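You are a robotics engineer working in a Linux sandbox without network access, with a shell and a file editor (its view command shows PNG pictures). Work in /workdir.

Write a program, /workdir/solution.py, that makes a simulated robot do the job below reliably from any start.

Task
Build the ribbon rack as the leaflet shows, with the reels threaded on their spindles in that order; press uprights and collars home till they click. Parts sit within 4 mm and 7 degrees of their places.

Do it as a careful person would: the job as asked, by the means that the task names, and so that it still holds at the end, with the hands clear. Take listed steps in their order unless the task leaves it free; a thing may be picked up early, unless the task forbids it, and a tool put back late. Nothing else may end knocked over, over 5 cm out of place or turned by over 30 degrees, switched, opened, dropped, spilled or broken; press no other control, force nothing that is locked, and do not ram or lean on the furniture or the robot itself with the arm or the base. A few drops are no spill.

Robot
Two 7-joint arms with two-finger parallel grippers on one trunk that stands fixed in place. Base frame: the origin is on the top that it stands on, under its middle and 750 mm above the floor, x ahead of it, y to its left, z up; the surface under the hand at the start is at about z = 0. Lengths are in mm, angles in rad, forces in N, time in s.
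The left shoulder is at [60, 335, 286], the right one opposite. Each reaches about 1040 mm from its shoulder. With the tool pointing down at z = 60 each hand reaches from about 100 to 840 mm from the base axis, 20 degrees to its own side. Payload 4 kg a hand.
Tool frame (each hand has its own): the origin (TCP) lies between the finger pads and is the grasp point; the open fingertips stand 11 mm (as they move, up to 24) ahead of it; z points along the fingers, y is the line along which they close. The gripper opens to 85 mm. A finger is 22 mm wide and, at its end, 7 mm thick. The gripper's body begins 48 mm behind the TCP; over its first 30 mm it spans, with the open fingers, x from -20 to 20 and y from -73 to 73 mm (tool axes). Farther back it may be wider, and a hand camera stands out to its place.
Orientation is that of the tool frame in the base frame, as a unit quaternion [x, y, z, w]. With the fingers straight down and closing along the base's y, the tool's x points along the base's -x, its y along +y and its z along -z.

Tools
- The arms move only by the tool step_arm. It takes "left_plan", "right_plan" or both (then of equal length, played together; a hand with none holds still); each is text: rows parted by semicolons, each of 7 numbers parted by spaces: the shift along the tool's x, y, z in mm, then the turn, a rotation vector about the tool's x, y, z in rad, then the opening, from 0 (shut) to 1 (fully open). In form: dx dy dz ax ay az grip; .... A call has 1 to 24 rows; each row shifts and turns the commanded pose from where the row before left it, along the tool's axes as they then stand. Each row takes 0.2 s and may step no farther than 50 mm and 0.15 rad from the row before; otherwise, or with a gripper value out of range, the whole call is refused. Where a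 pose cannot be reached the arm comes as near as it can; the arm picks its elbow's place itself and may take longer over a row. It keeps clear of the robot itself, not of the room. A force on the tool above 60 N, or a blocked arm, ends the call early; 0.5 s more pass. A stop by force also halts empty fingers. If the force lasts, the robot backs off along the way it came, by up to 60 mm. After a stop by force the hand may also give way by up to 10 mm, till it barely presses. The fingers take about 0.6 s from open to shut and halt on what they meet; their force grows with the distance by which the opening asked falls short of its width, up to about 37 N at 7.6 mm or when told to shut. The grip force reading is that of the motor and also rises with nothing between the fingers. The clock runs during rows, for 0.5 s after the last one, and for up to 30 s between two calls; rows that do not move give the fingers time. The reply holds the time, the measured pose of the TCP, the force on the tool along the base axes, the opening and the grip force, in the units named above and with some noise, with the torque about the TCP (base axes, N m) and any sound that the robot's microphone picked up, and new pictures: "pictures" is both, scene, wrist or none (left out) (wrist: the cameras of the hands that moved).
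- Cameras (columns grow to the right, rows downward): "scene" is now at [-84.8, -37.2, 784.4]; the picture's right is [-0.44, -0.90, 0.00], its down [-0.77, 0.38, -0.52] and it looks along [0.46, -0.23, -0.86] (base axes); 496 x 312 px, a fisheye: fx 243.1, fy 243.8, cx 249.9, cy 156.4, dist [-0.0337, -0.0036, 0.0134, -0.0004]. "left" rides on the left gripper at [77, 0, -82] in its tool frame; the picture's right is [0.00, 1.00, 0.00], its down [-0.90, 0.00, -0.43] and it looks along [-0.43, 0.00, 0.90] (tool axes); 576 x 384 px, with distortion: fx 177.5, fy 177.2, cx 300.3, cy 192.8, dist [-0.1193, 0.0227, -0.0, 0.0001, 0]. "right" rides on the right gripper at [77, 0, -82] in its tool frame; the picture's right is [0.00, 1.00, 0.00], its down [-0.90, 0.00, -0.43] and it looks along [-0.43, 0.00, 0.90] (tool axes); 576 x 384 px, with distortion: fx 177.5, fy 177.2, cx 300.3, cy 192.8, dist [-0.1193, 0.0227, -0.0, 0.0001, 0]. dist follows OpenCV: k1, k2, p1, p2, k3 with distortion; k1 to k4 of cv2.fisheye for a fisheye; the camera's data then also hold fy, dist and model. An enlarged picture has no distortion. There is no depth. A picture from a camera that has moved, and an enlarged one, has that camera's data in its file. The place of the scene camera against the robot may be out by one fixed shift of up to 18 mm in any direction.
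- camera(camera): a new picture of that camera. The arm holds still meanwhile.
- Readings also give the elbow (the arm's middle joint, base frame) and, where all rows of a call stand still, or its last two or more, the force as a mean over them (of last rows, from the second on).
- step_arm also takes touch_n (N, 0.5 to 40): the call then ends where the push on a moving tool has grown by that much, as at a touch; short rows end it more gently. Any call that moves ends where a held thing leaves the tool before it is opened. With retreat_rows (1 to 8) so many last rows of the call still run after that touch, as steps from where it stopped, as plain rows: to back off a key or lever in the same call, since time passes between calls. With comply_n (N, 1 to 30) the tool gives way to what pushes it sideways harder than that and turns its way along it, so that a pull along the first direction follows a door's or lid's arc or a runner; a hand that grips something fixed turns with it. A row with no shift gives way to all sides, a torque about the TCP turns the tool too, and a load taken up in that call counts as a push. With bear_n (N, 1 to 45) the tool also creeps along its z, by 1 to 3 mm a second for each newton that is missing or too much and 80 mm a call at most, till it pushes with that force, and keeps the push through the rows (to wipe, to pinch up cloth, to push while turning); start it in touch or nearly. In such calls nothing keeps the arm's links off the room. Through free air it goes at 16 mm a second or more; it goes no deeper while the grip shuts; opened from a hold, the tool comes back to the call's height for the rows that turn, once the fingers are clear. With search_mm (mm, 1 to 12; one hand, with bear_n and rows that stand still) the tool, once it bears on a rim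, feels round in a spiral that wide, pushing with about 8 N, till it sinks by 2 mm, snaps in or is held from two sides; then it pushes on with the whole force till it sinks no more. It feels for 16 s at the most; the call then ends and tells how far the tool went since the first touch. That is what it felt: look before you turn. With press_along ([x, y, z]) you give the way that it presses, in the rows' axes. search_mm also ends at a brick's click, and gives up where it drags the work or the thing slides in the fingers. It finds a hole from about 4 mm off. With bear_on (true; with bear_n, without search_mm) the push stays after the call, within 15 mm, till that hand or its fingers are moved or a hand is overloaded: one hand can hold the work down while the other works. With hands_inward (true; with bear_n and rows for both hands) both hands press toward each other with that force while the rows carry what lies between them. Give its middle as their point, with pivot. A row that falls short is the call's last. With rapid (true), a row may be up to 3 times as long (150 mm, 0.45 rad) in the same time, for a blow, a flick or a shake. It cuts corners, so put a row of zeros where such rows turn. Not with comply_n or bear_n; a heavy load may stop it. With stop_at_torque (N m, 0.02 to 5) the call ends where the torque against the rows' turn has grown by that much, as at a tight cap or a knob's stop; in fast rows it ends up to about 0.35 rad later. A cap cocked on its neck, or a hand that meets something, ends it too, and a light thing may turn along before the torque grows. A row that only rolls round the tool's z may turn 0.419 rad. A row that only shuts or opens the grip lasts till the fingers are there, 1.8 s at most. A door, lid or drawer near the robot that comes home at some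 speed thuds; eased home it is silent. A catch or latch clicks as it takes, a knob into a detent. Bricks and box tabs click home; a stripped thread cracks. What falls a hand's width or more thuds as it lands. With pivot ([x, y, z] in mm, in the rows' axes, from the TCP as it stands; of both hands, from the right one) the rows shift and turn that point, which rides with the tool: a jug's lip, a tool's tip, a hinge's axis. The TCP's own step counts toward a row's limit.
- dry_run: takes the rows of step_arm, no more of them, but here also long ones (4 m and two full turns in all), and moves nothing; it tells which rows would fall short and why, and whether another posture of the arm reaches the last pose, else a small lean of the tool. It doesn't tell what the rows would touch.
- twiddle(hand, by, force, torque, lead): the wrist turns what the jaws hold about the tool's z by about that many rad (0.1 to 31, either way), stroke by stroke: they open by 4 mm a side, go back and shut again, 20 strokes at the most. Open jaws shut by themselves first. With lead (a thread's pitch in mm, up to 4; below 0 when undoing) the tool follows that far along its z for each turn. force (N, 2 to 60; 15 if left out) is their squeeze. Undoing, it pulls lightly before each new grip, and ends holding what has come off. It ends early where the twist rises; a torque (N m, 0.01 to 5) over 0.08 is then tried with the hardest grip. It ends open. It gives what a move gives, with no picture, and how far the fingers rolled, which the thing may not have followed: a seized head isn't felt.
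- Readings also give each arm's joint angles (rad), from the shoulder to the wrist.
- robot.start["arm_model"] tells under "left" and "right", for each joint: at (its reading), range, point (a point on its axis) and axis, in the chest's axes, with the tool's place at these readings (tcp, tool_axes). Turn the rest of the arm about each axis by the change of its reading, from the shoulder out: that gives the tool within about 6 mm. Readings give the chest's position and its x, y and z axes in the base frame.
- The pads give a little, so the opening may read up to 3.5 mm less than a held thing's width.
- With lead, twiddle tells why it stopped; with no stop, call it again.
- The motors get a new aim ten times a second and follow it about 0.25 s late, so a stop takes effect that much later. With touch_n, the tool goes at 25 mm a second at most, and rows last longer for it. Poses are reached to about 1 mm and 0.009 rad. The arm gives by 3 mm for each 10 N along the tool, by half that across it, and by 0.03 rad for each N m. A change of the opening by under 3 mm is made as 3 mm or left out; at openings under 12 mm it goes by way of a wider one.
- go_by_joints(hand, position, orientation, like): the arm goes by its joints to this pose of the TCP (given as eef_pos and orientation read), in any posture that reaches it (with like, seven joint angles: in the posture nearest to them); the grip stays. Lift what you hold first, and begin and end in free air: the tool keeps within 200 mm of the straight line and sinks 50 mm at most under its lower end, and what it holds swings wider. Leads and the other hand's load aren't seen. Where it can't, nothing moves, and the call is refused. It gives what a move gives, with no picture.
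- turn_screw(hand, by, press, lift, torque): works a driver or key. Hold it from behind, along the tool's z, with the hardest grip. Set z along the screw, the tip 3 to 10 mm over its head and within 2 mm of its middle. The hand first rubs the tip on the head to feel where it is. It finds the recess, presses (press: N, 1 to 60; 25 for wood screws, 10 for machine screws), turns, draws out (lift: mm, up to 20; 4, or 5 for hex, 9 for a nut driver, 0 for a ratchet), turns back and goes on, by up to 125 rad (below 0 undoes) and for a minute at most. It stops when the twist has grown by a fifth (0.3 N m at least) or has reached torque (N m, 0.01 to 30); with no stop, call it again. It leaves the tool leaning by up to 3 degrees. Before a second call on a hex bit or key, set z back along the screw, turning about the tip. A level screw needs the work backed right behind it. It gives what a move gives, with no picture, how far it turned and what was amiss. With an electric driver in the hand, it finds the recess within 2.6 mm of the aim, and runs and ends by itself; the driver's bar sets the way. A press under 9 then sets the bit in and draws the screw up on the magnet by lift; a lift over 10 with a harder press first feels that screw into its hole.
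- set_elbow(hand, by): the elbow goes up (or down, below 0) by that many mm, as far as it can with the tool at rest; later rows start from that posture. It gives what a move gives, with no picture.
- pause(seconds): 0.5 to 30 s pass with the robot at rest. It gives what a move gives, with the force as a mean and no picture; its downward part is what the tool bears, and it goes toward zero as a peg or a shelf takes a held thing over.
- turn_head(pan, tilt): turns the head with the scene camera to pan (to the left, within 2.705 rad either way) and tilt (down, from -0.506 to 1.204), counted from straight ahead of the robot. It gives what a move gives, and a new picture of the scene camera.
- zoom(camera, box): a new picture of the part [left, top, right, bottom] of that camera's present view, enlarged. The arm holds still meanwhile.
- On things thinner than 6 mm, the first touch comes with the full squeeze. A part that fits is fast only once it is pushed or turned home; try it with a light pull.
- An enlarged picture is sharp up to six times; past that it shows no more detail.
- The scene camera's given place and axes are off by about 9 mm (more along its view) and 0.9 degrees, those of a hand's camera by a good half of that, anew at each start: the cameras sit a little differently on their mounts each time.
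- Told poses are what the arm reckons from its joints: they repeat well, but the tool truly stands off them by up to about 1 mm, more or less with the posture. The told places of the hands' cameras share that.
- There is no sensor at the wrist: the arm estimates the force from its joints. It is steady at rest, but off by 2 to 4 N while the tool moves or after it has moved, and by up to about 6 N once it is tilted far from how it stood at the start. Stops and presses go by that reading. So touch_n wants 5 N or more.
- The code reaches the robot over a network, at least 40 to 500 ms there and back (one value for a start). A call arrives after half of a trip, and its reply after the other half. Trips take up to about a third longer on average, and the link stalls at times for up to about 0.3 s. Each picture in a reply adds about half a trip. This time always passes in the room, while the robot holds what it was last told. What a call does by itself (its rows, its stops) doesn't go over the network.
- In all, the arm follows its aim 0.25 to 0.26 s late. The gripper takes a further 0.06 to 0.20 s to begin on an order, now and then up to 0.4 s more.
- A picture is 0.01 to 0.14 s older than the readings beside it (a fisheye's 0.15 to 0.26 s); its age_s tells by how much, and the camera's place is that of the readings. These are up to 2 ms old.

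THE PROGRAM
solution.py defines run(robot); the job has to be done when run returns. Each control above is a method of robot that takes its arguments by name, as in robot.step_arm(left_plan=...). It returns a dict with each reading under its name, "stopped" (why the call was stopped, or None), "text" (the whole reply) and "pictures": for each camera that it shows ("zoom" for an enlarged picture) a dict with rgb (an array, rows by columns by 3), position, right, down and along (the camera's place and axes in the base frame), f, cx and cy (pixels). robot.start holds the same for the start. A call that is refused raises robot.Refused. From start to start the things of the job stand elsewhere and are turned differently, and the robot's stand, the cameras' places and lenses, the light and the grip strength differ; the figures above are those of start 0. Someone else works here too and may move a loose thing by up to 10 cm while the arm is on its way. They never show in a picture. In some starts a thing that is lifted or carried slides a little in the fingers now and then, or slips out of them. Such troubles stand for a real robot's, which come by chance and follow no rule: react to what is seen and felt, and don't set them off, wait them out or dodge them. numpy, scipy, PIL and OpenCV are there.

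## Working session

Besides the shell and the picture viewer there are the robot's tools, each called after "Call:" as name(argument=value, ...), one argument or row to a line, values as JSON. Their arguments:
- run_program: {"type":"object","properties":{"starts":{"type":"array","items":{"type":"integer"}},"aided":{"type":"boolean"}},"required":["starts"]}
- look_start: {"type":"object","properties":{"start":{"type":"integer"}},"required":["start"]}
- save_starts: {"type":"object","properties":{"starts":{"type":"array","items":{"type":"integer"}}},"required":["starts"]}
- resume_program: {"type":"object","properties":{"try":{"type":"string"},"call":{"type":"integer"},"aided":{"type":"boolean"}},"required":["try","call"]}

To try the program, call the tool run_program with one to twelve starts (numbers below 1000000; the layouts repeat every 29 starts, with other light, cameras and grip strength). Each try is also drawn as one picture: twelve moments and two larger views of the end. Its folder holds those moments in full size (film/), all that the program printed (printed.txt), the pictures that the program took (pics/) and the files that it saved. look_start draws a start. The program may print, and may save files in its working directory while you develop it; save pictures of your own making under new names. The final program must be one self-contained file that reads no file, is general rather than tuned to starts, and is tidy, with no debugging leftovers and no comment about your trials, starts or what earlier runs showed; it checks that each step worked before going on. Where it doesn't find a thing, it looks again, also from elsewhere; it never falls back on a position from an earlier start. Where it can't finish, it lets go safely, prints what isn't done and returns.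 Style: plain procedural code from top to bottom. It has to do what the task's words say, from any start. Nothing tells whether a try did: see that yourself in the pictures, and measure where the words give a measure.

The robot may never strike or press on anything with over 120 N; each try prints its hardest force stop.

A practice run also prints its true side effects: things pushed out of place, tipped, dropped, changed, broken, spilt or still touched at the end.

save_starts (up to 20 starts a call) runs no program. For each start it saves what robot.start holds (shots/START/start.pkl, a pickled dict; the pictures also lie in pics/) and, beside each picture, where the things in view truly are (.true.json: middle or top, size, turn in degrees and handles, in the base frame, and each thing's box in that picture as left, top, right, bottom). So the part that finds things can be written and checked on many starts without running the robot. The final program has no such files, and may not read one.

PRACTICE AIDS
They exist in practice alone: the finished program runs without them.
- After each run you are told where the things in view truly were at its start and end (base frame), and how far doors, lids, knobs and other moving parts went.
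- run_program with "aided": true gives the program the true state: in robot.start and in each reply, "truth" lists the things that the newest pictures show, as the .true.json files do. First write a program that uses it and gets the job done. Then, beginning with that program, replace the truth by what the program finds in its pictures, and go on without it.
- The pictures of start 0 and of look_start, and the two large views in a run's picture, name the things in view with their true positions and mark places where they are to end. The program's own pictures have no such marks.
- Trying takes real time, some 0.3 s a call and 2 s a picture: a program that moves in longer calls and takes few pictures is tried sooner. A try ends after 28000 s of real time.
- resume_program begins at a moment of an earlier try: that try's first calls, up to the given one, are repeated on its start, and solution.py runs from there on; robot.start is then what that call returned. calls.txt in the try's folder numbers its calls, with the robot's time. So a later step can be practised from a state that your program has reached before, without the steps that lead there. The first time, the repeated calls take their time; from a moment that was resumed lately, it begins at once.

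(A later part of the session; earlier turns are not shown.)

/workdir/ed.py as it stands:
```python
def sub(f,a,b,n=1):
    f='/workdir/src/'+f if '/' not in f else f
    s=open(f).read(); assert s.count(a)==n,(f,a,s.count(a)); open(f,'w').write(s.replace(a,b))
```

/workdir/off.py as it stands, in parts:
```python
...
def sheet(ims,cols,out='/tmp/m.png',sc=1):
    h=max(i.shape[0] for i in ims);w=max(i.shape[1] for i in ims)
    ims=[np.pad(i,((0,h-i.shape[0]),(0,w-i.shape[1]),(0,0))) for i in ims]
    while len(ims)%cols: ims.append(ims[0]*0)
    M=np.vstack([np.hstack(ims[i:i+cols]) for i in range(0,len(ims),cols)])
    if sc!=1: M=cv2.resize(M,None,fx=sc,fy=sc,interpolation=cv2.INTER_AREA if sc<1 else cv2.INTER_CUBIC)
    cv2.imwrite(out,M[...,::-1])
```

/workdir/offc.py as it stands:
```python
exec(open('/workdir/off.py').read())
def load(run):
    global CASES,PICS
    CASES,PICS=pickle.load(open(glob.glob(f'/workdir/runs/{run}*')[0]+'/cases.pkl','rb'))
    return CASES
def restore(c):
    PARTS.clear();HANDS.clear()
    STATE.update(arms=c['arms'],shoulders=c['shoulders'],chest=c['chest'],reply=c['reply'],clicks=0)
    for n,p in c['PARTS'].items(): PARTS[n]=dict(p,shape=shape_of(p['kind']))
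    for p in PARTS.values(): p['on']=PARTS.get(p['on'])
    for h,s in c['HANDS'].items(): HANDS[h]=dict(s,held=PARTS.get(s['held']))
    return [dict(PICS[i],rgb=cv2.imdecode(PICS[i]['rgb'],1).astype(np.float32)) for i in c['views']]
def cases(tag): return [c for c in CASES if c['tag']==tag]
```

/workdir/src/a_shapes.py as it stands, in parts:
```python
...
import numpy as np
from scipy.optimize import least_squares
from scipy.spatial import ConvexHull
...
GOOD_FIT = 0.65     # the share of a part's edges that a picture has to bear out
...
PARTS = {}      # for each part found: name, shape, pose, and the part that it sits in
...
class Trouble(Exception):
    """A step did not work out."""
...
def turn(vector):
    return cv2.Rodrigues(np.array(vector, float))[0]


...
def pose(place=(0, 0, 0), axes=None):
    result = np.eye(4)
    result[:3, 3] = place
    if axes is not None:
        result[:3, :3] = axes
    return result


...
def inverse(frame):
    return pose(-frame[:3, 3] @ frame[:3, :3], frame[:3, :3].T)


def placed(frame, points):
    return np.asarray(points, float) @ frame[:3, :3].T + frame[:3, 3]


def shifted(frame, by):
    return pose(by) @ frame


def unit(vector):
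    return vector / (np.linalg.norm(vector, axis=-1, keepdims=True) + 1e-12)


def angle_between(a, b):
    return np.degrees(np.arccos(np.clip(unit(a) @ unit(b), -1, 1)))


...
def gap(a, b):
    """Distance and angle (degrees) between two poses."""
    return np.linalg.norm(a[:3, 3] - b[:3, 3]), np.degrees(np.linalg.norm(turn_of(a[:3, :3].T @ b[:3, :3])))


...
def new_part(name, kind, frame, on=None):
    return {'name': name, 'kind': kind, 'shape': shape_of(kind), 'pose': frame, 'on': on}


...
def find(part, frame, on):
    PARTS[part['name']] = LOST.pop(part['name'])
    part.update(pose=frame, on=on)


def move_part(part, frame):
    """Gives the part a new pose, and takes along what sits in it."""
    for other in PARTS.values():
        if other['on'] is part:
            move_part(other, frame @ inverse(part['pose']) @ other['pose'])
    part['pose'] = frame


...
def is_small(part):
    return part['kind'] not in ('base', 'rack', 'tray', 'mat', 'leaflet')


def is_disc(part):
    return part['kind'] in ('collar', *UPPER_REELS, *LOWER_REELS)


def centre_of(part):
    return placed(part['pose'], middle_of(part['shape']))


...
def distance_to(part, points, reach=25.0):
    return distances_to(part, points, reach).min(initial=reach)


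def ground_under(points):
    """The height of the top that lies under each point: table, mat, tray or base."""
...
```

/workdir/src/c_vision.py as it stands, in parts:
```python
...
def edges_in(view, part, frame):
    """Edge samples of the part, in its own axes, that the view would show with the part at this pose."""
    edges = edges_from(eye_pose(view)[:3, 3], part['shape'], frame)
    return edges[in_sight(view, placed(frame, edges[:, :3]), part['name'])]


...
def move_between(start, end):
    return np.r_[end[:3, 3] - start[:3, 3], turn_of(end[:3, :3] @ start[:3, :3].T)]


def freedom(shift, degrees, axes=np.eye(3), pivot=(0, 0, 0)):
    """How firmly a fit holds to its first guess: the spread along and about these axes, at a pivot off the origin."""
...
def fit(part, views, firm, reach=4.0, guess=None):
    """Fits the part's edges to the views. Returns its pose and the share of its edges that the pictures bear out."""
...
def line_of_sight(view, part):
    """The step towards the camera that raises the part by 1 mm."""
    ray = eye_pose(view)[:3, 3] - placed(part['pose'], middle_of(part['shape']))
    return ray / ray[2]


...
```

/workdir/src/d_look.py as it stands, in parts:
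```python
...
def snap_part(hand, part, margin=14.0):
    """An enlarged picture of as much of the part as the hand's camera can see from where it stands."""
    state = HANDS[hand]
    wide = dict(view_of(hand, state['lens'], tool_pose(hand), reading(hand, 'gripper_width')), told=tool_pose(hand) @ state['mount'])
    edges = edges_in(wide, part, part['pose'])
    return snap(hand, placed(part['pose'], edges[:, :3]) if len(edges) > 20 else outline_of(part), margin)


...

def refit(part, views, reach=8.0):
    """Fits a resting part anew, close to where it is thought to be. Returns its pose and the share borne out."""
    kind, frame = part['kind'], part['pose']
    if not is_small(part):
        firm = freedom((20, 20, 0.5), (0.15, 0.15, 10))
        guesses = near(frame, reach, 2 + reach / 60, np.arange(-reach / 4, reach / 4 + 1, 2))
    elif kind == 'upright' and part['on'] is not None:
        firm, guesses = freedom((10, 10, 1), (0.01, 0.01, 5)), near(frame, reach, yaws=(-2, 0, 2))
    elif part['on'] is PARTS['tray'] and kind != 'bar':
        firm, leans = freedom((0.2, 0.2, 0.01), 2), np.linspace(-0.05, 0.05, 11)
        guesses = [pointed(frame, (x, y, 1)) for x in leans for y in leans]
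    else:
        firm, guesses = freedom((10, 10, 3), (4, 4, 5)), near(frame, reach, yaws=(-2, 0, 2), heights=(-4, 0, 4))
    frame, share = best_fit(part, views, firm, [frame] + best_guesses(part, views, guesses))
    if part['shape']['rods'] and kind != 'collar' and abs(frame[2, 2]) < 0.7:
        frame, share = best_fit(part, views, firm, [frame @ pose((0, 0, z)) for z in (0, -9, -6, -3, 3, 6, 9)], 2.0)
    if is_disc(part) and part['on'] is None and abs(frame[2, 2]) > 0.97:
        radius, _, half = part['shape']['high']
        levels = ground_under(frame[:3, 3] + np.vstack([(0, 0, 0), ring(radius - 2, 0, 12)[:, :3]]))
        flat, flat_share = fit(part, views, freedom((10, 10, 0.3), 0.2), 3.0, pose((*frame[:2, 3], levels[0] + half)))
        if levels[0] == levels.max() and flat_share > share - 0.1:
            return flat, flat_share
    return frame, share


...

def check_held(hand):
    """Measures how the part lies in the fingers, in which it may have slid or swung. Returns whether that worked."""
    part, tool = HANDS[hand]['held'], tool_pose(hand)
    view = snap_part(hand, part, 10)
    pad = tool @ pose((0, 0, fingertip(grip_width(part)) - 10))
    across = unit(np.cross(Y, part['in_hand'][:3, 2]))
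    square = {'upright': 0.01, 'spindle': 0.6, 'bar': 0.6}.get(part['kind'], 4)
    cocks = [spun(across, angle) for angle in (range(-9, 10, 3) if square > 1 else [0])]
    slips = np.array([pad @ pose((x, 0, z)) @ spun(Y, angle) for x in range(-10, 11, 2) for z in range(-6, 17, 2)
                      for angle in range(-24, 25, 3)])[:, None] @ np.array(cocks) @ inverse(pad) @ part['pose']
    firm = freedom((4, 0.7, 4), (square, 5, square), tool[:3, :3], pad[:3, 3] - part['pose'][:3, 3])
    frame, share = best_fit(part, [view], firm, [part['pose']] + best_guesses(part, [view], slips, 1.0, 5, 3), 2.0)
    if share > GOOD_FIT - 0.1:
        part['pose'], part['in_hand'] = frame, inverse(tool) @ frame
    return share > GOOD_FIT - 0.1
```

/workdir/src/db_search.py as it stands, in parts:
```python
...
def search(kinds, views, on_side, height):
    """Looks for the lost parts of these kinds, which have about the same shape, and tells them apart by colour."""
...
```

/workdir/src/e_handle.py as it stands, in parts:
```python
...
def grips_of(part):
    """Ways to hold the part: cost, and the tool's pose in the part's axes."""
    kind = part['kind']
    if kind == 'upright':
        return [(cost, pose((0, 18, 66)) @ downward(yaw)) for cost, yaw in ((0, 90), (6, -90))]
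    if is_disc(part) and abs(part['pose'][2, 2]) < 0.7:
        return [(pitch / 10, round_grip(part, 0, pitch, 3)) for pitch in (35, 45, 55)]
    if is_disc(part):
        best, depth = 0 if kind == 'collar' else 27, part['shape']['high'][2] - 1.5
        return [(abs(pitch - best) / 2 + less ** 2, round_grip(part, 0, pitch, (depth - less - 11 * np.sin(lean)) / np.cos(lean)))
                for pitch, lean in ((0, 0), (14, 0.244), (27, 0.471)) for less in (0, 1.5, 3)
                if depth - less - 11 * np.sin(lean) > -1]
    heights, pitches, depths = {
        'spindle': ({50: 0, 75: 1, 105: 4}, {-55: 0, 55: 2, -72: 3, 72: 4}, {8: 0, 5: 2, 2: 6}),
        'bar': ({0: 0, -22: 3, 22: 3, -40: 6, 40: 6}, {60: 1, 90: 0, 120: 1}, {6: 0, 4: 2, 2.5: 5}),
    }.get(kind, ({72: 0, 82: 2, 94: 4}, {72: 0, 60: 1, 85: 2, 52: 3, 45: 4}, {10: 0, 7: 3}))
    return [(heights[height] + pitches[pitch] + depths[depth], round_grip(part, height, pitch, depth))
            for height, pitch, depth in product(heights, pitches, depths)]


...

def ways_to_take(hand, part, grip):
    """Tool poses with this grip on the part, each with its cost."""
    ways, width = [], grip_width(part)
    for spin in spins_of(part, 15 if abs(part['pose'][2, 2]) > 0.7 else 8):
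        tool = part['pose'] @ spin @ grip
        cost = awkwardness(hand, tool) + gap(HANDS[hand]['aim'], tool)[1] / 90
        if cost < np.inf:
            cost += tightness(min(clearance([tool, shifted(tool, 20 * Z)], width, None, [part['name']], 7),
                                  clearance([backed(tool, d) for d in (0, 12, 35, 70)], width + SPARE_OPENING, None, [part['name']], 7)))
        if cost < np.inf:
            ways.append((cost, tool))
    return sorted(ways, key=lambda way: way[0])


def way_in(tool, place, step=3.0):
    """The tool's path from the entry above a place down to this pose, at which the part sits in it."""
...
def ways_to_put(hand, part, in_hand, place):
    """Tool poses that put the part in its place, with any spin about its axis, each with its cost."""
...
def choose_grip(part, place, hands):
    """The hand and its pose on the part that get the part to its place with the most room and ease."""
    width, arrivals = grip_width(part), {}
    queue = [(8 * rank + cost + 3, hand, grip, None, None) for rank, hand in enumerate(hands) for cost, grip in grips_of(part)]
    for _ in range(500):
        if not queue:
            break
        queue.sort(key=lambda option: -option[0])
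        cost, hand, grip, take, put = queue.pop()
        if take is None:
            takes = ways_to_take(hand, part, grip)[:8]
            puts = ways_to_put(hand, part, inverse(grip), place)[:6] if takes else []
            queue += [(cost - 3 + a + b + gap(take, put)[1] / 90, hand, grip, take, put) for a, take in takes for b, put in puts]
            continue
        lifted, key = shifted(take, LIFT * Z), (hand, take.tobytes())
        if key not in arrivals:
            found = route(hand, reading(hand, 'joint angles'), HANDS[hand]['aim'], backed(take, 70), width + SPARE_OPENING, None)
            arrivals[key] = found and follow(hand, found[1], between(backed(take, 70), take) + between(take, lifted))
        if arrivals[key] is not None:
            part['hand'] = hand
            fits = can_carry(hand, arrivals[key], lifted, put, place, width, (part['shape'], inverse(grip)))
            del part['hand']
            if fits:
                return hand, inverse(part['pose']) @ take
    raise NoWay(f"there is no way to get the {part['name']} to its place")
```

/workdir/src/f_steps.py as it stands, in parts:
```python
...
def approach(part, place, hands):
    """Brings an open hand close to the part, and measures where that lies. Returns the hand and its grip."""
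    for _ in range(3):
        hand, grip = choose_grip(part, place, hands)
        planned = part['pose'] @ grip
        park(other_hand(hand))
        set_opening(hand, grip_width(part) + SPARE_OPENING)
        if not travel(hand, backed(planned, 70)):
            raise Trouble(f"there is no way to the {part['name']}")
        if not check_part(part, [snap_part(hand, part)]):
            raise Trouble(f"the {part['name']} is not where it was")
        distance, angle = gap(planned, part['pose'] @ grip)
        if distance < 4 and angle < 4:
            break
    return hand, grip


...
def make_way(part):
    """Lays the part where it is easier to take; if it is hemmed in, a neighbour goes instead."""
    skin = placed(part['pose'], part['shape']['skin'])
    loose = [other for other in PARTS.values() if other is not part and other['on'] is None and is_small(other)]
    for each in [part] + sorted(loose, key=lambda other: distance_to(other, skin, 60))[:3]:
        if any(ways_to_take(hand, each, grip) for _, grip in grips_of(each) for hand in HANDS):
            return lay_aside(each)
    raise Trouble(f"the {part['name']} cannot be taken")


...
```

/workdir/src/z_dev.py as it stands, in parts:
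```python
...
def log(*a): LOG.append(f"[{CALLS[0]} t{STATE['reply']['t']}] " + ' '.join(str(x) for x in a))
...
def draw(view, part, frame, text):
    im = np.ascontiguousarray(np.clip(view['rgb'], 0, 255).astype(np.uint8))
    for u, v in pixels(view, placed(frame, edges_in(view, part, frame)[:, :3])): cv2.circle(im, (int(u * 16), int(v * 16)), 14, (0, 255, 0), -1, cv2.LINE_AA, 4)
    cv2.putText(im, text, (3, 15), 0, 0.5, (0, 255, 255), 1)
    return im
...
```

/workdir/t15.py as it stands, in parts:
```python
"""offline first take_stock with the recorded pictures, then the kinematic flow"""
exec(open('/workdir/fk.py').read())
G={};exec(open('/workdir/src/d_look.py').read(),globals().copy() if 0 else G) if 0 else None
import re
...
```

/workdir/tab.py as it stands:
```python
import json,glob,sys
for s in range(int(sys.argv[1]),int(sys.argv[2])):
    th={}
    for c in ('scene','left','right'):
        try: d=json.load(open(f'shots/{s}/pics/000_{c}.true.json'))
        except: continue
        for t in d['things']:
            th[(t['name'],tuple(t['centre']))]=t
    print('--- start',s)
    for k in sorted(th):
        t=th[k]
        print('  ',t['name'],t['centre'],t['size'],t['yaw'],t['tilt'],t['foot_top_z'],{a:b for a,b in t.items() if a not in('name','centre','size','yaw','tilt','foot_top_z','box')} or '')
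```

View /tmp/m.png

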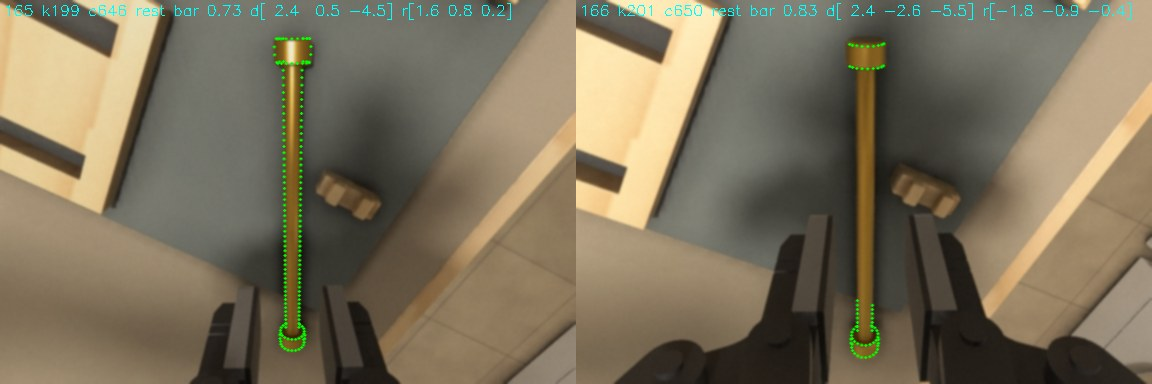

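```bash
cd /workdir && python3 - <<'E'
import json,glob
for s in (2,8,10,0):
    for f in sorted(glob.glob(f'shots/{s}/**/*scene*.true.json',recursive=True))[:1]:
        d=json.load(open(f))
        L=d if isinstance(d,list) else d.get('things',d)
        for t in L:
            if any(k in str(t.get('name','')) for k in ('bar','spindle','upright','collar')): print(s,{k:v for k,v in t.items() if k!='box'})
E
python3 tab.py 0 20 | cut -c1-400 | head -30
```

```text
2 {'name': 'reel spindle', 'centre': [483.0, -278.0, 84.0], 'size': [32.0, 32.0, 149.0], 'yaw': 90.0, 'tilt': 0, 'foot_top_z': [9.0, 158.0]}
2 {'name': 'reel spindle', 'centre': [483.0, -218.0, 84.0], 'size': [32.0, 32.0, 149.0], 'yaw': 90.0, 'tilt': 0, 'foot_top_z': [9.0, 158.0]}
2 {'name': 'guide bar', 'centre': [638.0, -388.0, 14.0], 'size': [168.0, 15.0, 15.0], 'yaw': 117.0, 'tilt': 120, 'foot_top_z': [0.0, 27.0]}
2 {'name': 'rack upright', 'centre': [487.0, -408.0, 69.0], 'size': [12.0, 150.0, 120.0], 'yaw': 90.0, 'tilt': 0, 'foot_top_z': [9.0, 129.0]}
2 {'name': 'rack upright', 'centre': [487.0, -348.0, 69.0], 'size': [12.0, 150.0, 120.0], 'yaw': 90.0, 'tilt': 0, 'foot_top_z': [9.0, 129.0]}
2 {'name': 'spindle collar', 'centre': [573.0, -282.0, 13.0], 'size': [32.0, 30.0, 10.0], 'yaw': 90.0, 'tilt': 0, 'foot_top_z': [8.0, 18.0]}
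8 {'name': 'reel spindle', 'centre': [594.0, -390.0, 14.0], 'size': [32.0, 32.0, 149.0], 'yaw': -160.0, 'tilt': 92, 'foot_top_z': [-4.0, 33.0]}
8 {'name': 'reel spindle', 'centre': [480.0, -215.0, 84.0], 'size': [32.0, 32.0, 149.0], 'yaw': 90.0, 'tilt': 0, 'foot_top_z': [9.0, 158.0]}
8 {'name': 'guide bar', 'centre': [442.0, -457.0, 8.0], 'size': [168.0, 15.0, 15.0], 'yaw': 167.0, 'tilt': 0, 'foot_top_z': [0.0, 15.0]}
8 {'name': 'rack upright', 'centre': [483.0, -405.0, 69.0], 'size': [12.0, 150.0, 120.0], 'yaw': 90.0, 'tilt': 0, 'foot_top_z': [9.0, 129.0]}
8 {'name': 'rack upright', 'centre': [483.0, -345.0, 69.0], 'size': [12.0, 150.0, 120.0], 'yaw': 90.0, 'tilt': 0, 'foot_top_z': [9.0, 129.0]}
8 {'name': 'spindle collar', 'centre': [692.0, -398.0, 9.0], 'size': [32.0, 30.0, 10.0], 'yaw': 72.0, 'tilt': 18, 'foot_top_z': [-1.0, 20.0]}
10 {'name': 'reel spindle', 'centre': [480.0, -275.0, 84.0], 'size': [32.0, 32.0, 149.0], 'yaw': 90.0, 'tilt': 0, 'foot_top_z': [9.0, 158.0]}
10 {'name': 'reel spindle', 'centre': [500.0, -213.0, 30.0], 'size': [32.0, 32.0, 149.0], 'yaw': 70.0, 'tilt': 90, 'foot_top_z': [10.0, 49.0]}
10 {'name': 'guide bar', 'centre': [644.0, -395.0, 13.0], 'size': [168.0, 15.0, 15.0], 'yaw': -66.0, 'tilt': 2, 'foot_top_z': [3.0, 24.0]}
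10 {'name': 'rack upright', 'centre': [483.0, -405.0, 69.0], 'size': [12.0, 150.0, 120.0], 'yaw': 90.0, 'tilt': 0, 'foot_top_z': [9.0, 129.0]}
10 {'name': 'rack upright', 'centre': [483.0, -345.0, 69.0], 'size': [12.0, 150.0, 120.0], 'yaw': 90.0, 'tilt': 0, 'foot_top_z': [9.0, 129.0]}
10 {'name': 'spindle collar', 'centre': [697.0, -372.0, 5.0], 'size': [32.0, 30.0, 10.0], 'yaw': 174.0, 'tilt': 0, 'foot_top_z': [0.0, 10.0]}
0 {'name': 'reel spindle', 'centre': [561.0, -292.0, 19.0], 'size': [32.0, 32.0, 149.0], 'yaw': 32.0, 'tilt': 95, 'foot_top_z': [-4.0, 42.0]}
0 {'name': 'reel spindle', 'centre': [480.0, -215.0, 84.0], 'size': [32.0, 32.0, 149.0], 'yaw': 90.0, 'tilt': 0, 'foot_top_z': [9.0, 158.0]}
0 {'name': 'guide bar', 'centre': [650.0, -310.0, 24.0], 'size': [168.0, 15.0, 15.0], 'yaw': 90.0, 'tilt': 0, 'foot_top_z': [16.0, 32.0]}
0 {'name': 'rack upright', 'centre': [483.0, -405.0, 69.0], 'size': [12.0, 150.0, 120.0], 'yaw': 90.0, 'tilt': 0, 'foot_top_z': [9.0, 129.0]}
0 {'name': 'rack upright', 'centre': [483.0, -345.0, 69.0], 'size': [12.0, 150.0, 120.0], 'yaw': 90.0, 'tilt': 0, 'foot_top_z': [9.0, 129.0]}
0 {'name': 'spindle collar', 'centre': [608.0, -401.0, 13.0], 'size': [32.0, 30.0, 10.0], 'yaw': -90.0, 'tilt': 0, 'foot_top_z': [8.0, 18.0]}
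--- start 0
   guide bar [650.0, -310.0, 24.0] [168.0, 15.0, 15.0] 90.0 0 [16.0, 32.0] 
   narrow ribbon reel [454.0, 210.0, 18.0] [54.0, 54.0, 20.0] 90.0 0 [8.0, 28.0] 
   narrow ribbon reel [454.0, 296.0, 18.0] [54.0, 54.0, 20.0] 90.0 0 [8.0, 28.0] 
   narrow ribbon reel [540.0, 124.0, 18.0] [54.0, 54.0, 20.0] 90.0 0 [8.0, 28.0] 
   narrow ribbon reel [626.0, 296.0, 18.0] [54.0, 54.0, 20.0] 90.0 0 [8.0, 28.0] 
   narrow ribbon reel [658.0, 217.0, 18.0] [54.0, 54.0, 20.0] 83.0 0 [8.0, 28.0] 
   rack upright [483.0, -405.0, 69.0] [12.0, 150.0, 120.0] 90.0 0 [9.0, 129.0] 
   rack upright [483.0, -345.0, 69.0] [12.0, 150.0, 120.0] 90.0 0 [9.0, 129.0] 
   reel spindle [480.0, -215.0, 84.0] [32.0, 32.0, 149.0] 90.0 0 [9.0, 158.0] 
   reel spindle [561.0, -292.0, 19.0] [32.0, 32.0, 149.0] 32.0 95 [-4.0, 42.0] 
   ribbon rack base [455.0, -42.0, 12.0] [184.0, 177.0, 24.0] 103.0 0 [0.0, 24.0] 
   spindle collar [608.0, -401.0, 13.0] [32.0, 30.0, 10.0] -90.0 0 [8.0, 18.0] 
   wide ribbon reel [422.0, 124.0, 21.0] [54.0, 54.0, 25.0] 167.0 0 [8.0, 33.0] 
   wide ribbon reel [540.0, 210.0, 21.0] [54.0, 54.0, 25.0] 90.0 0 [8.0, 33.0] 
   wide ribbon reel [540.0, 296.0, 21.0] [54.0, 54.0, 25.0] 90.0 0 [8.0, 33.0] 
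   wide ribbon reel [664.0, 16.0, 13.0] [54.0, 54.0, 25.0] 145.0 0 [0.0, 25.0] 
--- start 1
   guide bar [596.0, -323.0, 16.0] [168.0, 15.0, 15.0] -79.0 0 [8.0, 23.0] 
   narrow ribbon reel [449.0, 305.0, 18.0] [54.0, 54.0, 20.0] -20.0 0 [8.0, 28.0] 
   narrow ribbon reel [465.0, 199.0, 18.0] [54.0, 54.0, 20.0] 106.0 0 [8.0, 28.0] 
   narrow ribbon reel [540.0, 124.0, 18.0] [54.0, 54.0, 20.0] 90.0 0 [8.0, 28.0] 
   narrow ribbon reel [642.0, 308.0, 18.0] [54.0, 54.0, 20.0] -160.0 0 [8.0, 28.0] 
   narrow ribbon reel [681.0, 207.0, 15.0] [54.0, 54.0, 20.0] 7.0 11 [-1.0, 31.0] 
   rack upright [483.0, -405.0, 69.0] [12.0, 150.0, 120.0] 90.0 0 [9.0, 129.0] 
   rack upright [483.0, -345.0, 69.0] [12.0, 150.0, 120.0] 90.0 0 [9.0, 129.0] 
   reel spindle [480.0, -215.0, 84.0] [32.0, 32.0, 149.0] 90.0 0 [9.0, 158.0] 
   reel spindle [601.0, -211.0, 18.0] [32.0, 32.0, 149.0] -49.0 97 [-7.0, 42.0] 
   ribbon rack base [478.0, -55.0, 12.0] [184.0, 177.0, 24.0] 81.0 0 [0.0, 24.0] 
   spindle collar [714.0, -328.0, 5.0] [32.0, 30.0, 10.0] 168.0 0 [0.0, 10.0] Traceback (most recent call last):
  File "/workdir/tab.py", line 12, in <module>
    print('  ',t['name'],t['centre'],t['size'],t['yaw'],t['tilt'],t['foot_top_z'],{a:b for a,b in t.items() if a not in('name','centre','size','yaw','tilt','foot_top_z','box')} or '')
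    ~~~~~^^^^^^^^^^^^^^^^^^^^^^^^^^^^^^^^^^^^^^^^^^^^^^^^^^^^^^^^^^^^^^^^^^^^^^^^^^^^^^^^^^^^^^^^^^^^^^^^^^^^^^^^^^^^^^^^^^^^^^^^^^^^^^^^^^^^^^^^^^^^^^^^^^^^^^^^^^^^^^^^^^^^^^^^^^^^^^
BrokenPipeError: [Errno 32] Broken pipe
```

```bash
cd /workdir && for s in 1 5 14; do grep -h -B1 "TROUBLE the spindle" runs/019_start$s/log.txt | grep fit | head -2 | cut -c1-140; done; cat > /tmp/a.py <<'E'
exec(open('/workdir/fk.py').read())
import re
ims=[]
for s in (1,5,14):
    run=f'019_start{s}';load(run)
    L=open(f'runs/{run}/log.txt').read().split('\n')
    k=[int(re.search(r' k(\d+)',L[i-1]).group(1)) for i,l in enumerate(L) if 'TROUBLE the spindle' in l and ' k' in L[i-1]][0]
    V=restore(CASES[k]);p=PARTS[CASES[k]['name']];t=PARTS['tray']
    f,sh=refit(t,V);print(s,'tray',round(sh,2),move_between(t['pose'],f)[:3],len(edges_in(V[0],t,f)))
    print(' before',refit(p,V)[1],' loose',fit(p,V,freedom((3,3,0.01),2),4)[1],move_between(p['pose'],fit(p,V,freedom((3,3,0.01),2),4)[0])[:3])
    move_part(t,f);f,sh=refit(p,V);print(' after',sh,f[:3,2]);p['pose']=f
    ims.append(draw(V[0],[p,t]))
sheet(ims,3,sc=0.8)
E
python3 /tmp/a.py
```

```text
[137 t281.8] fit 42 k46 c137 rest spindle 2 0.54 d[0.1 0.  0. ] r[ 1.4 -1.1  0. ] at [ 478.  -216.4    9.2]
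[162 t328.6] fit 61 k68 c162 rest spindle 2 0.57 d[0. 0. 0.] r[-1.1 -1.   0. ] at [ 478.  -216.4    9.2]
[140 t297.9] fit 42 k46 c140 rest spindle 2 0.49 d[ 0. -0.  0.] r[-0.7  1.9 -0. ] at [ 476.5 -214.8    9.2]
[165 t350.2] fit 62 k69 c165 rest spindle 2 0.44 d[ 0. -0.  0.] r[-0.6  1.8  0. ] at [ 476.5 -214.8    9.2]
[132 t269.9] fit 41 k45 c132 rest spindle 2 0.64 d[0.1 0.1 0. ] r[ 3.8 -0.4 -0. ] at [ 478.8 -216.2    8.9]
[159 t314.9] fit 59 k66 c159 rest spindle 2 0.60 d[0.1 0.1 0. ] r[-0.3  0.1  0. ] at [ 478.9 -216.2    8.9]
1 tray 0.96 [ 1.12 -0.21  0.05] 44
 before 0.5399502564955507  loose 0.6112801899773022 [1.48 1.2  0.  ]
 after 0.8496188494093838 [-0.    0.02  1.  ]
5 tray 0.94 [ 1.97 -1.78  0.09] 55
 before 0.4898277080415422  loose 0.9010322459278234 [3.27 0.68 0.  ]
 after 0.8475283611671128 [0.01 0.02 1.  ]
14 tray 0.96 [-1.86  0.91  0.12] 52
 before 0.6392624666109622  loose 0.4996179250350128 [-0.46  0.12  0.  ]
 after 0.8965985839665193 [ 0.02 -0.02  1.  ]
```

View /tmp/m.png

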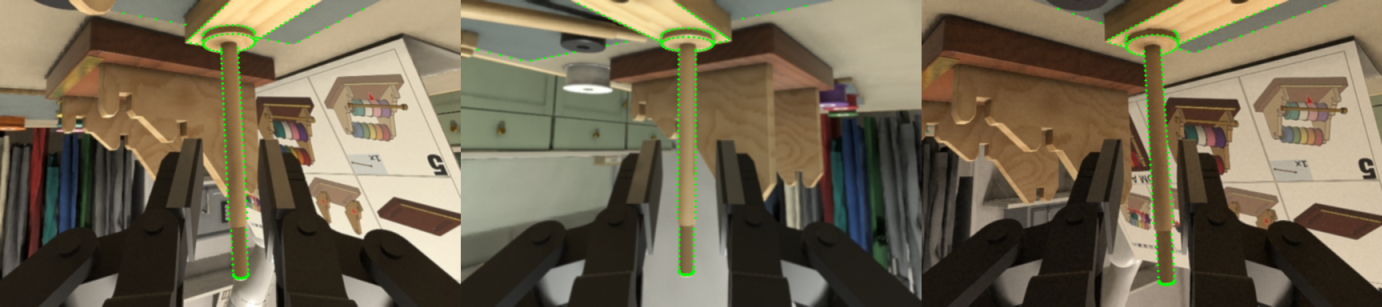

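```bash
cd /workdir && cat > /tmp/e.py <<'E'
exec(open('/workdir/ed.py').read())
sub('a_shapes.py','from scipy.optimize import least_squares','from scipy.optimize import least_squares, linprog')
sub('a_shapes.py',"'pose': frame, 'on': on}\n","'pose': frame, 'on': on, 'doubts': 0}\n")
sub('a_shapes.py',"    part.update(pose=frame, on=on)\n","    part.update(pose=frame, on=on, doubts=0)\n")
s=open('/workdir/src/d_look.py').read()
a=s.index("    if is_disc(part) and part['on'] is None and abs(frame[2, 2]) > 0.97:");b=s.index("def check_held")
s=s[:a]+'''    if is_small(part) and part['on'] is None:
        ray = np.mean([line_of_sight(view, part) for view in views], 0)
        low, low_share = fit(part, views, freedom((10, 10, 0.2), (0.15, 0.15, 5)), 3.0, resting(part, frame, ray))
        if low_share > share - 0.1:
            return low, low_share
        frame = shifted(frame, max(0, -heights_of(part, frame).min()) * ray)
    return frame, share


def check_part(part, views):
    """Whether the views show the part about where it is thought to be; if so, its pose is put right.

    A part that is hard to see from here, but is found in its place time and again, needs less and less proof.
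    """
    frame, share = refit(part, views)
    if share < GOOD_FIT - 0.1 * part['doubts']:
        part['doubts'] = min(3, part['doubts'] + 1)
        return False
    move_part(part, frame)
    part['doubts'] = 0
    return True


'''+s[b:]
s=s.replace('''def refit(part''','''def heights_of(part, frame):
    """How high each point of the part's skin lies above the large things; a step close beside it does not count."""
    skin = placed(frame, part['shape']['skin'])
    return skin[:, 2] - np.min([ground_under(skin + (x, y, 0)) for x, y in ((2, 0), (-2, 0), (0, 2), (0, -2))], 0)


def resting(part, frame, ray):
    """The pose at which the part would rest on the large things, found by tilting it and sliding it along the ray."""
    for _ in range(3):
        skin = placed(frame, part['shape']['skin'])
        middle = skin.mean(0)
        ways = np.array([unit(frame[:3, 2] * (1, 1, 0))] if part['kind'] != 'upright' and abs(frame[2, 2]) < 0.7 else [X, Y])
        lifts = np.c_[np.ones(len(skin)), (skin - middle) @ ways.T]
        move = linprog(np.eye(len(ways) + 1)[0], -lifts, heights_of(part, frame), bounds=[(None, None)] + [(-0.1, 0.1)] * len(ways)).x
        frame = pose(middle + move[0] * ray, turn(np.cross(move[1:] @ ways, Z))) @ pose(-middle) @ frame
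    return frame


def refit(part''')
open('/workdir/src/d_look.py','w').write(s)
sub('f_steps.py',"""        if not check_part(part, [snap_part(hand, part)]):
            raise Trouble(f"the {part['name']} is not where it was")
""","""        views = [snap_part(hand, part)]
        if part['on'] is PARTS['tray']:
            check_part(part['on'], views)
        if not check_part(part, views):
            raise Trouble(f"the {part['name']} is not where it was")
""")
sub('e_handle.py','''def ways_to_take(''','''def varied(ways):
    """The ways, cheapest first, without those that differ little from a cheaper one."""
    chosen = []
    for cost, tool in sorted(ways, key=lambda way: way[0]):
        if all(gap(tool, other)[1] > 20 for _, other in chosen):
            chosen.append((cost, tool))
    return chosen


def ways_to_take(''')
sub('e_handle.py',"""            ways.append((cost, tool))
    return sorted(ways, key=lambda way: way[0])


def way_in""","""            ways.append((cost, tool))
    return varied(ways)


def way_in""")
sub('e_handle.py',"""            takes = ways_to_take(hand, part, grip)[:8]
            puts = ways_to_put(hand, part, inverse(grip), place)[:6] if takes else []""","""            takes = ways_to_take(hand, part, grip)[:8]
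            puts = varied(ways_to_put(hand, part, inverse(grip), place)) if takes else []""")
sub('e_handle.py',"{-55: 0, 55: 2, -72: 3, 72: 4}","{-55: 0, 55: 2, -72: 3, 72: 4, 100: 8, 125: 9}")
sub('f_steps.py',"""    loose = [other for other in PARTS.values() if other is not part and other['on'] is None and is_small(other)]
    for each in [part] + sorted(loose, key=lambda other: distance_to(other, skin, 60))[:3]:
""","""    loose = [other for other in PARTS.values()
             if other is not part and other['on'] is None and is_small(other) and distance_to(other, skin, 40) < 30]
    for each in [part] + sorted(loose, key=lambda other: distance_to(other, skin, 40)):
""")
E
python3 /tmp/e.py; sed -i "s/PARTS\[n\]=dict(p,shape=shape_of(p\['kind'\]))/PARTS[n]=dict({'doubts':0},**p,shape=shape_of(p['kind']))/" offc.py; cat > /tmp/a.py <<'E'
exec(open('/workdir/offc.py').read())
import collections
for run in sys.argv[1:]:
    load(run);s=int(run.split('start')[1])
    T=json.load(open(sorted(glob.glob(f'shots/{s}/**/*scene*.true.json',recursive=True))[0]));T=T if isinstance(T,list) else T['things']
    seen=collections.Counter()
    for i,c in enumerate(CASES):
        if c['tag']=='refit' and c['name'] in c['PARTS']:
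            V=restore(c);p=PARTS[c['name']]
            if p['on'] is not None or not is_small(p) or seen[p['name']]>2: continue
            t=min((t for t in T if 'centre' in t),key=lambda t:np.linalg.norm(np.array(t['centre'])-centre_of(p)))
            if np.linalg.norm(np.array(t['centre'])-centre_of(p))>12: continue
            if is_disc(p) and t['tilt'] in (0,180): continue
            seen[p['name']]+=1
            f,sh=refit(p,V)
            print(s,i,p['name'],'tool z',round(V[0]['tool'][2,3]),'before',(centre_of(p)-t['centre']).round(1),'after',(centre_of(dict(p,pose=f))-t['centre']).round(1),round(sh,2),round(angle_between(f[:3,2],Z)),t['tilt'])
E
python3 /tmp/a.py 019_start1 019_start2 019_start8 019_start9 019_start10 019_start13 019_start14 019_start5 019_start7
```

```text
1 52 blue tool z 344 before [ 0.3 -1.6 -0.2] after [ 1.4 -1.9 -0.3] 0.98 10 11
1 57 purple tool z 345 before [ 1.1  0.8 -0.1] after [-1.1  0.2 -0.5] 0.94 11 13
1 61 spindle 1 tool z 345 before [-0.3 -1.  -1. ] after [ 0.5 -2.  -1.1] 0.91 97 97
1 62 bar tool z 345 before [-2.2  2.3  4.8] after [-1.6 -2.1 -0.4] 0.75 90 0
1 73 blue tool z 345 before [ 0.3 -1.6 -0.2] after [ 0.6 -0.8 -0.2] 0.99 11 11
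1 78 purple tool z 345 before [ 1.1  0.8 -0.1] after [-0.2  1.2 -0.5] 0.92 11 13
1 82 spindle 1 tool z 345 before [-0.3 -1.  -1. ] after [-0.3 -0.9 -1.1] 0.88 97 97
1 83 bar tool z 345 before [-2.2  2.3  4.8] after [-1.  -0.6 -0.4] 0.49 90 0
1 84 bar tool z 345 before [-2.2  2.3  4.8] after [ 0.5 -0.5 -0.4] 0.79 90 0
1 95 blue tool z 345 before [ 0.3 -1.6 -0.2] after [ 1.2 -2.5 -0.3] 0.97 10 11
1 100 purple tool z 345 before [ 1.1  0.8 -0.1] after [ 1.3  0.  -0.4] 0.97 11 13
1 104 spindle 1 tool z 345 before [-0.3 -1.  -1. ] after [ 0.  -2.3 -0.8] 0.92 97 97
2 58 green tool z 96 before [-0.2 -1.2 -0.4] after [ 0.1  0.3 -0.3] 1.0 13 13
2 87 white tool z 346 before [-0.8 -0.9  0.9] after [-2.2  0.2  0.8] 0.8 12 11
2 88 bar tool z 345 before [-2.4 -1.4  2.9] after [-1.3 -0.5 -0.6] 0.68 88 120
2 118 white tool z 345 before [-0.8 -0.9  0.9] after [-0.9 -0.2  0.6] 0.89 11 11
2 119 bar tool z 346 before [-2.4 -1.4  2.9] after [-0.4 -1.  -0.6] 0.75 88 120
2 137 white tool z 346 before [-0.8 -0.9  0.9] after [-0.9 -0.8  0.6] 0.88 11 11
2 138 bar tool z 346 before [-2.4 -1.4  2.9] after [-0.  -0.  -0.6] 0.76 88 120
2 141 spindle 2 tool z 346 before [ 0.8 -1.5 -0.7] after [-10.2  -8.6  15.5] 0.22 0 0
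2 142 spindle 2 tool z 344 before [ 0.8 -1.5 -0.7] after [-2.6  1.4 15.5] 0.36 0 0
8 52 red tool z 94 before [1.5 0.7 0.3] after [ 1.9  0.8 -0.5] 1.0 10 10
8 72 blue tool z 93 before [ 0.7 -0.3  0.5] after [ 1.2  1.1 -0.1] 1.0 9 10
8 90 purple tool z 345 before [ 0.7 -0.5  0.5] after [-3.3 -0.4 -0.3] 0.93 9 11
8 93 spindle 1 tool z 345 before [0.2 1.1 0.8] after [1.  1.8 0.4] 0.96 92 92
8 94 bar tool z 345 before [-0.3 -0.3  4.9] after [ 1.6  0.1 -0.4] 0.81 90 0
8 95 collar 2 tool z 345 before [-1.   1.5  1.8] after [0.1 2.7 0.5] 0.9 17 18
8 107 purple tool z 346 before [ 0.7 -0.5  0.5] after [-2.3 -1.3 -0.3] 0.92 9 11
8 110 spindle 1 tool z 345 before [0.2 1.1 0.8] after [1.6 1.2 0.4] 0.89 92 92
8 111 bar tool z 345 before [-0.3 -0.3  4.9] after [ 0.1 -0.8 -0.4] 0.78 90 0
8 112 collar 2 tool z 345 before [-1.   1.5  1.8] after [-1.3  1.5  0.6] 0.85 18 18
8 134 purple tool z 345 before [ 0.7 -0.5  0.5] after [ 0.1  0.1 -0.2] 0.94 9 11
8 137 spindle 1 tool z 346 before [0.2 1.1 0.8] after [2.4 2.7 0.4] 0.92 92 92
8 138 bar tool z 345 before [-0.3 -0.3  4.9] after [ 0.   0.5 -0.4] 0.84 90 0
8 139 collar 2 tool z 345 before [-1.   1.5  1.8] after [-1.1  2.7  0.5] 0.88 17 18
9 87 bar tool z 105 before [-1.3  1.7  1.5] after [ 0.6 -0.3 -0.4] 0.72 92 3
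9 89 bar tool z 100 before [ 1.3 -0.1 -2.4] after [ 1.1 -1.1 -0.5] 0.76 92 3
9 96 purple tool z 345 before [0.5 0.8 0.9] after [0.9 1.7 0.3] 0.94 9 9
9 98 spindle 1 tool z 346 before [-3.6  2.1  6.1] after [ 1.1 -0.2  2.5] 0.83 99 101
9 132 purple tool z 344 before [0.5 0.8 0.9] after [0.1 1.2 0.3] 0.97 8 9
9 134 spindle 1 tool z 345 before [-3.6  2.1  6.1] after [1.  0.1 2.5] 0.78 99 101
9 148 purple tool z 346 before [0.5 0.8 0.9] after [-1.5  1.4 -3.5] 0.92 0 9
9 150 spindle 1 tool z 345 before [-3.6  2.1  6.1] after [0.7 0.  2.5] 0.89 99 101
10 45 spindle 2 tool z 99 before [-0.8 -1.4 -0.8] after [ 0.9  9.1 -0.2] 0.12 90 90
10 59 spindle 2 tool z 345 before [-0.8 -1.4 -0.8] after [ 7.8  8.9 -3.1] 0.16 102 90
10 60 spindle 2 tool z 344 before [-0.8 -1.4 -0.8] after [ 8.7  3.6 -3.1] 0.18 102 90
10 62 bar tool z 344 before [-0.1 -0.2  0.2] after [-1.6 -0.2  0.2] 0.69 88 2
10 116 bar tool z 345 before [-0.1 -0.2  0.2] after [-0.4 -0.5  0.2] 0.73 88 2
10 134 bar tool z 345 before [-0.1 -0.2  0.2] after [-2.4 -0.4  0.2] 0.9 88 2
13 51 red tool z 94 before [0.3 0.2 0.1] after [ 0.3  1.3 -0.2] 1.0 11 11
13 85 spindle 1 tool z 102 before [-1.1 -0.9 -0.1] after [-0.4 -0.9 -0.5] 0.96 96 95
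13 90 purple tool z 93 before [-0.1 -0.4  0.8] after [-0.1  1.   0.4] 1.0 9 9
13 121 bar tool z 101 before [-0.1  0.1  0.5] after [-0.3  0.2 -0.6] 0.85 87 3
14 59 spindle 1 tool z 346 before [-0.8 -0.7 -0.2] after [ 0.4 -2.5  0.2] 0.88 86 86
14 60 bar tool z 346 before [-0.9  1.   0.8] after [-2.  -0.4 -0.2] 0.76 92 3
14 80 spindle 1 tool z 346 before [-0.8 -0.7 -0.2] after [-0.4 -1.6  0.1] 0.93 86 86
14 81 bar tool z 344 before [-0.9  1.   0.8] after [ 0.   0.1 -0.2] 0.65 92 3
14 101 spindle 1 tool z 345 before [-0.8 -0.7 -0.2] after [-0.8 -2.1 -0.1] 0.85 86 86
14 102 bar tool z 345 before [-0.9  1.   0.8] after [-1.1 -0.5 -0.2] 0.77 92 3
5 62 spindle 1 tool z 346 before [-0.9  0.9  0.1] after [-0.8  1.1 -0.1] 0.95 95 95
5 63 bar tool z 345 before [-0.2  1.4  0.1] after [-2.4  1.7 -0.4] 0.79 90 0
5 84 spindle 1 tool z 345 before [-0.9  0.9  0.1] after [-1.   1.2 -0.1] 0.92 95 95
5 85 bar tool z 345 before [-0.2  1.4  0.1] after [-2.   2.  -0.4] 0.55 90 0
5 86 bar tool z 345 before [-0.2  1.4  0.1] after [-0.7  1.5 -0.4] 0.76 90 0
5 106 spindle 1 tool z 346 before [-0.9  0.9  0.1] after [ 0.1  0.9 -0. ] 0.89 95 95
7 66 green tool z 95 before [-0.9 -0.2  1.1] after [-0.7  0.5 -0. ] 1.0 16 17
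7 85 spindle 1 tool z 101 before [-0.3  0.2  0.4] after [ 7.5  4.3 -0.2] 0.96 95 95
7 87 spindle 1 tool z 101 before [ 7.2  5.1 -2.8] after [ 7.7  4.3 -0.2] 0.94 95 95
```

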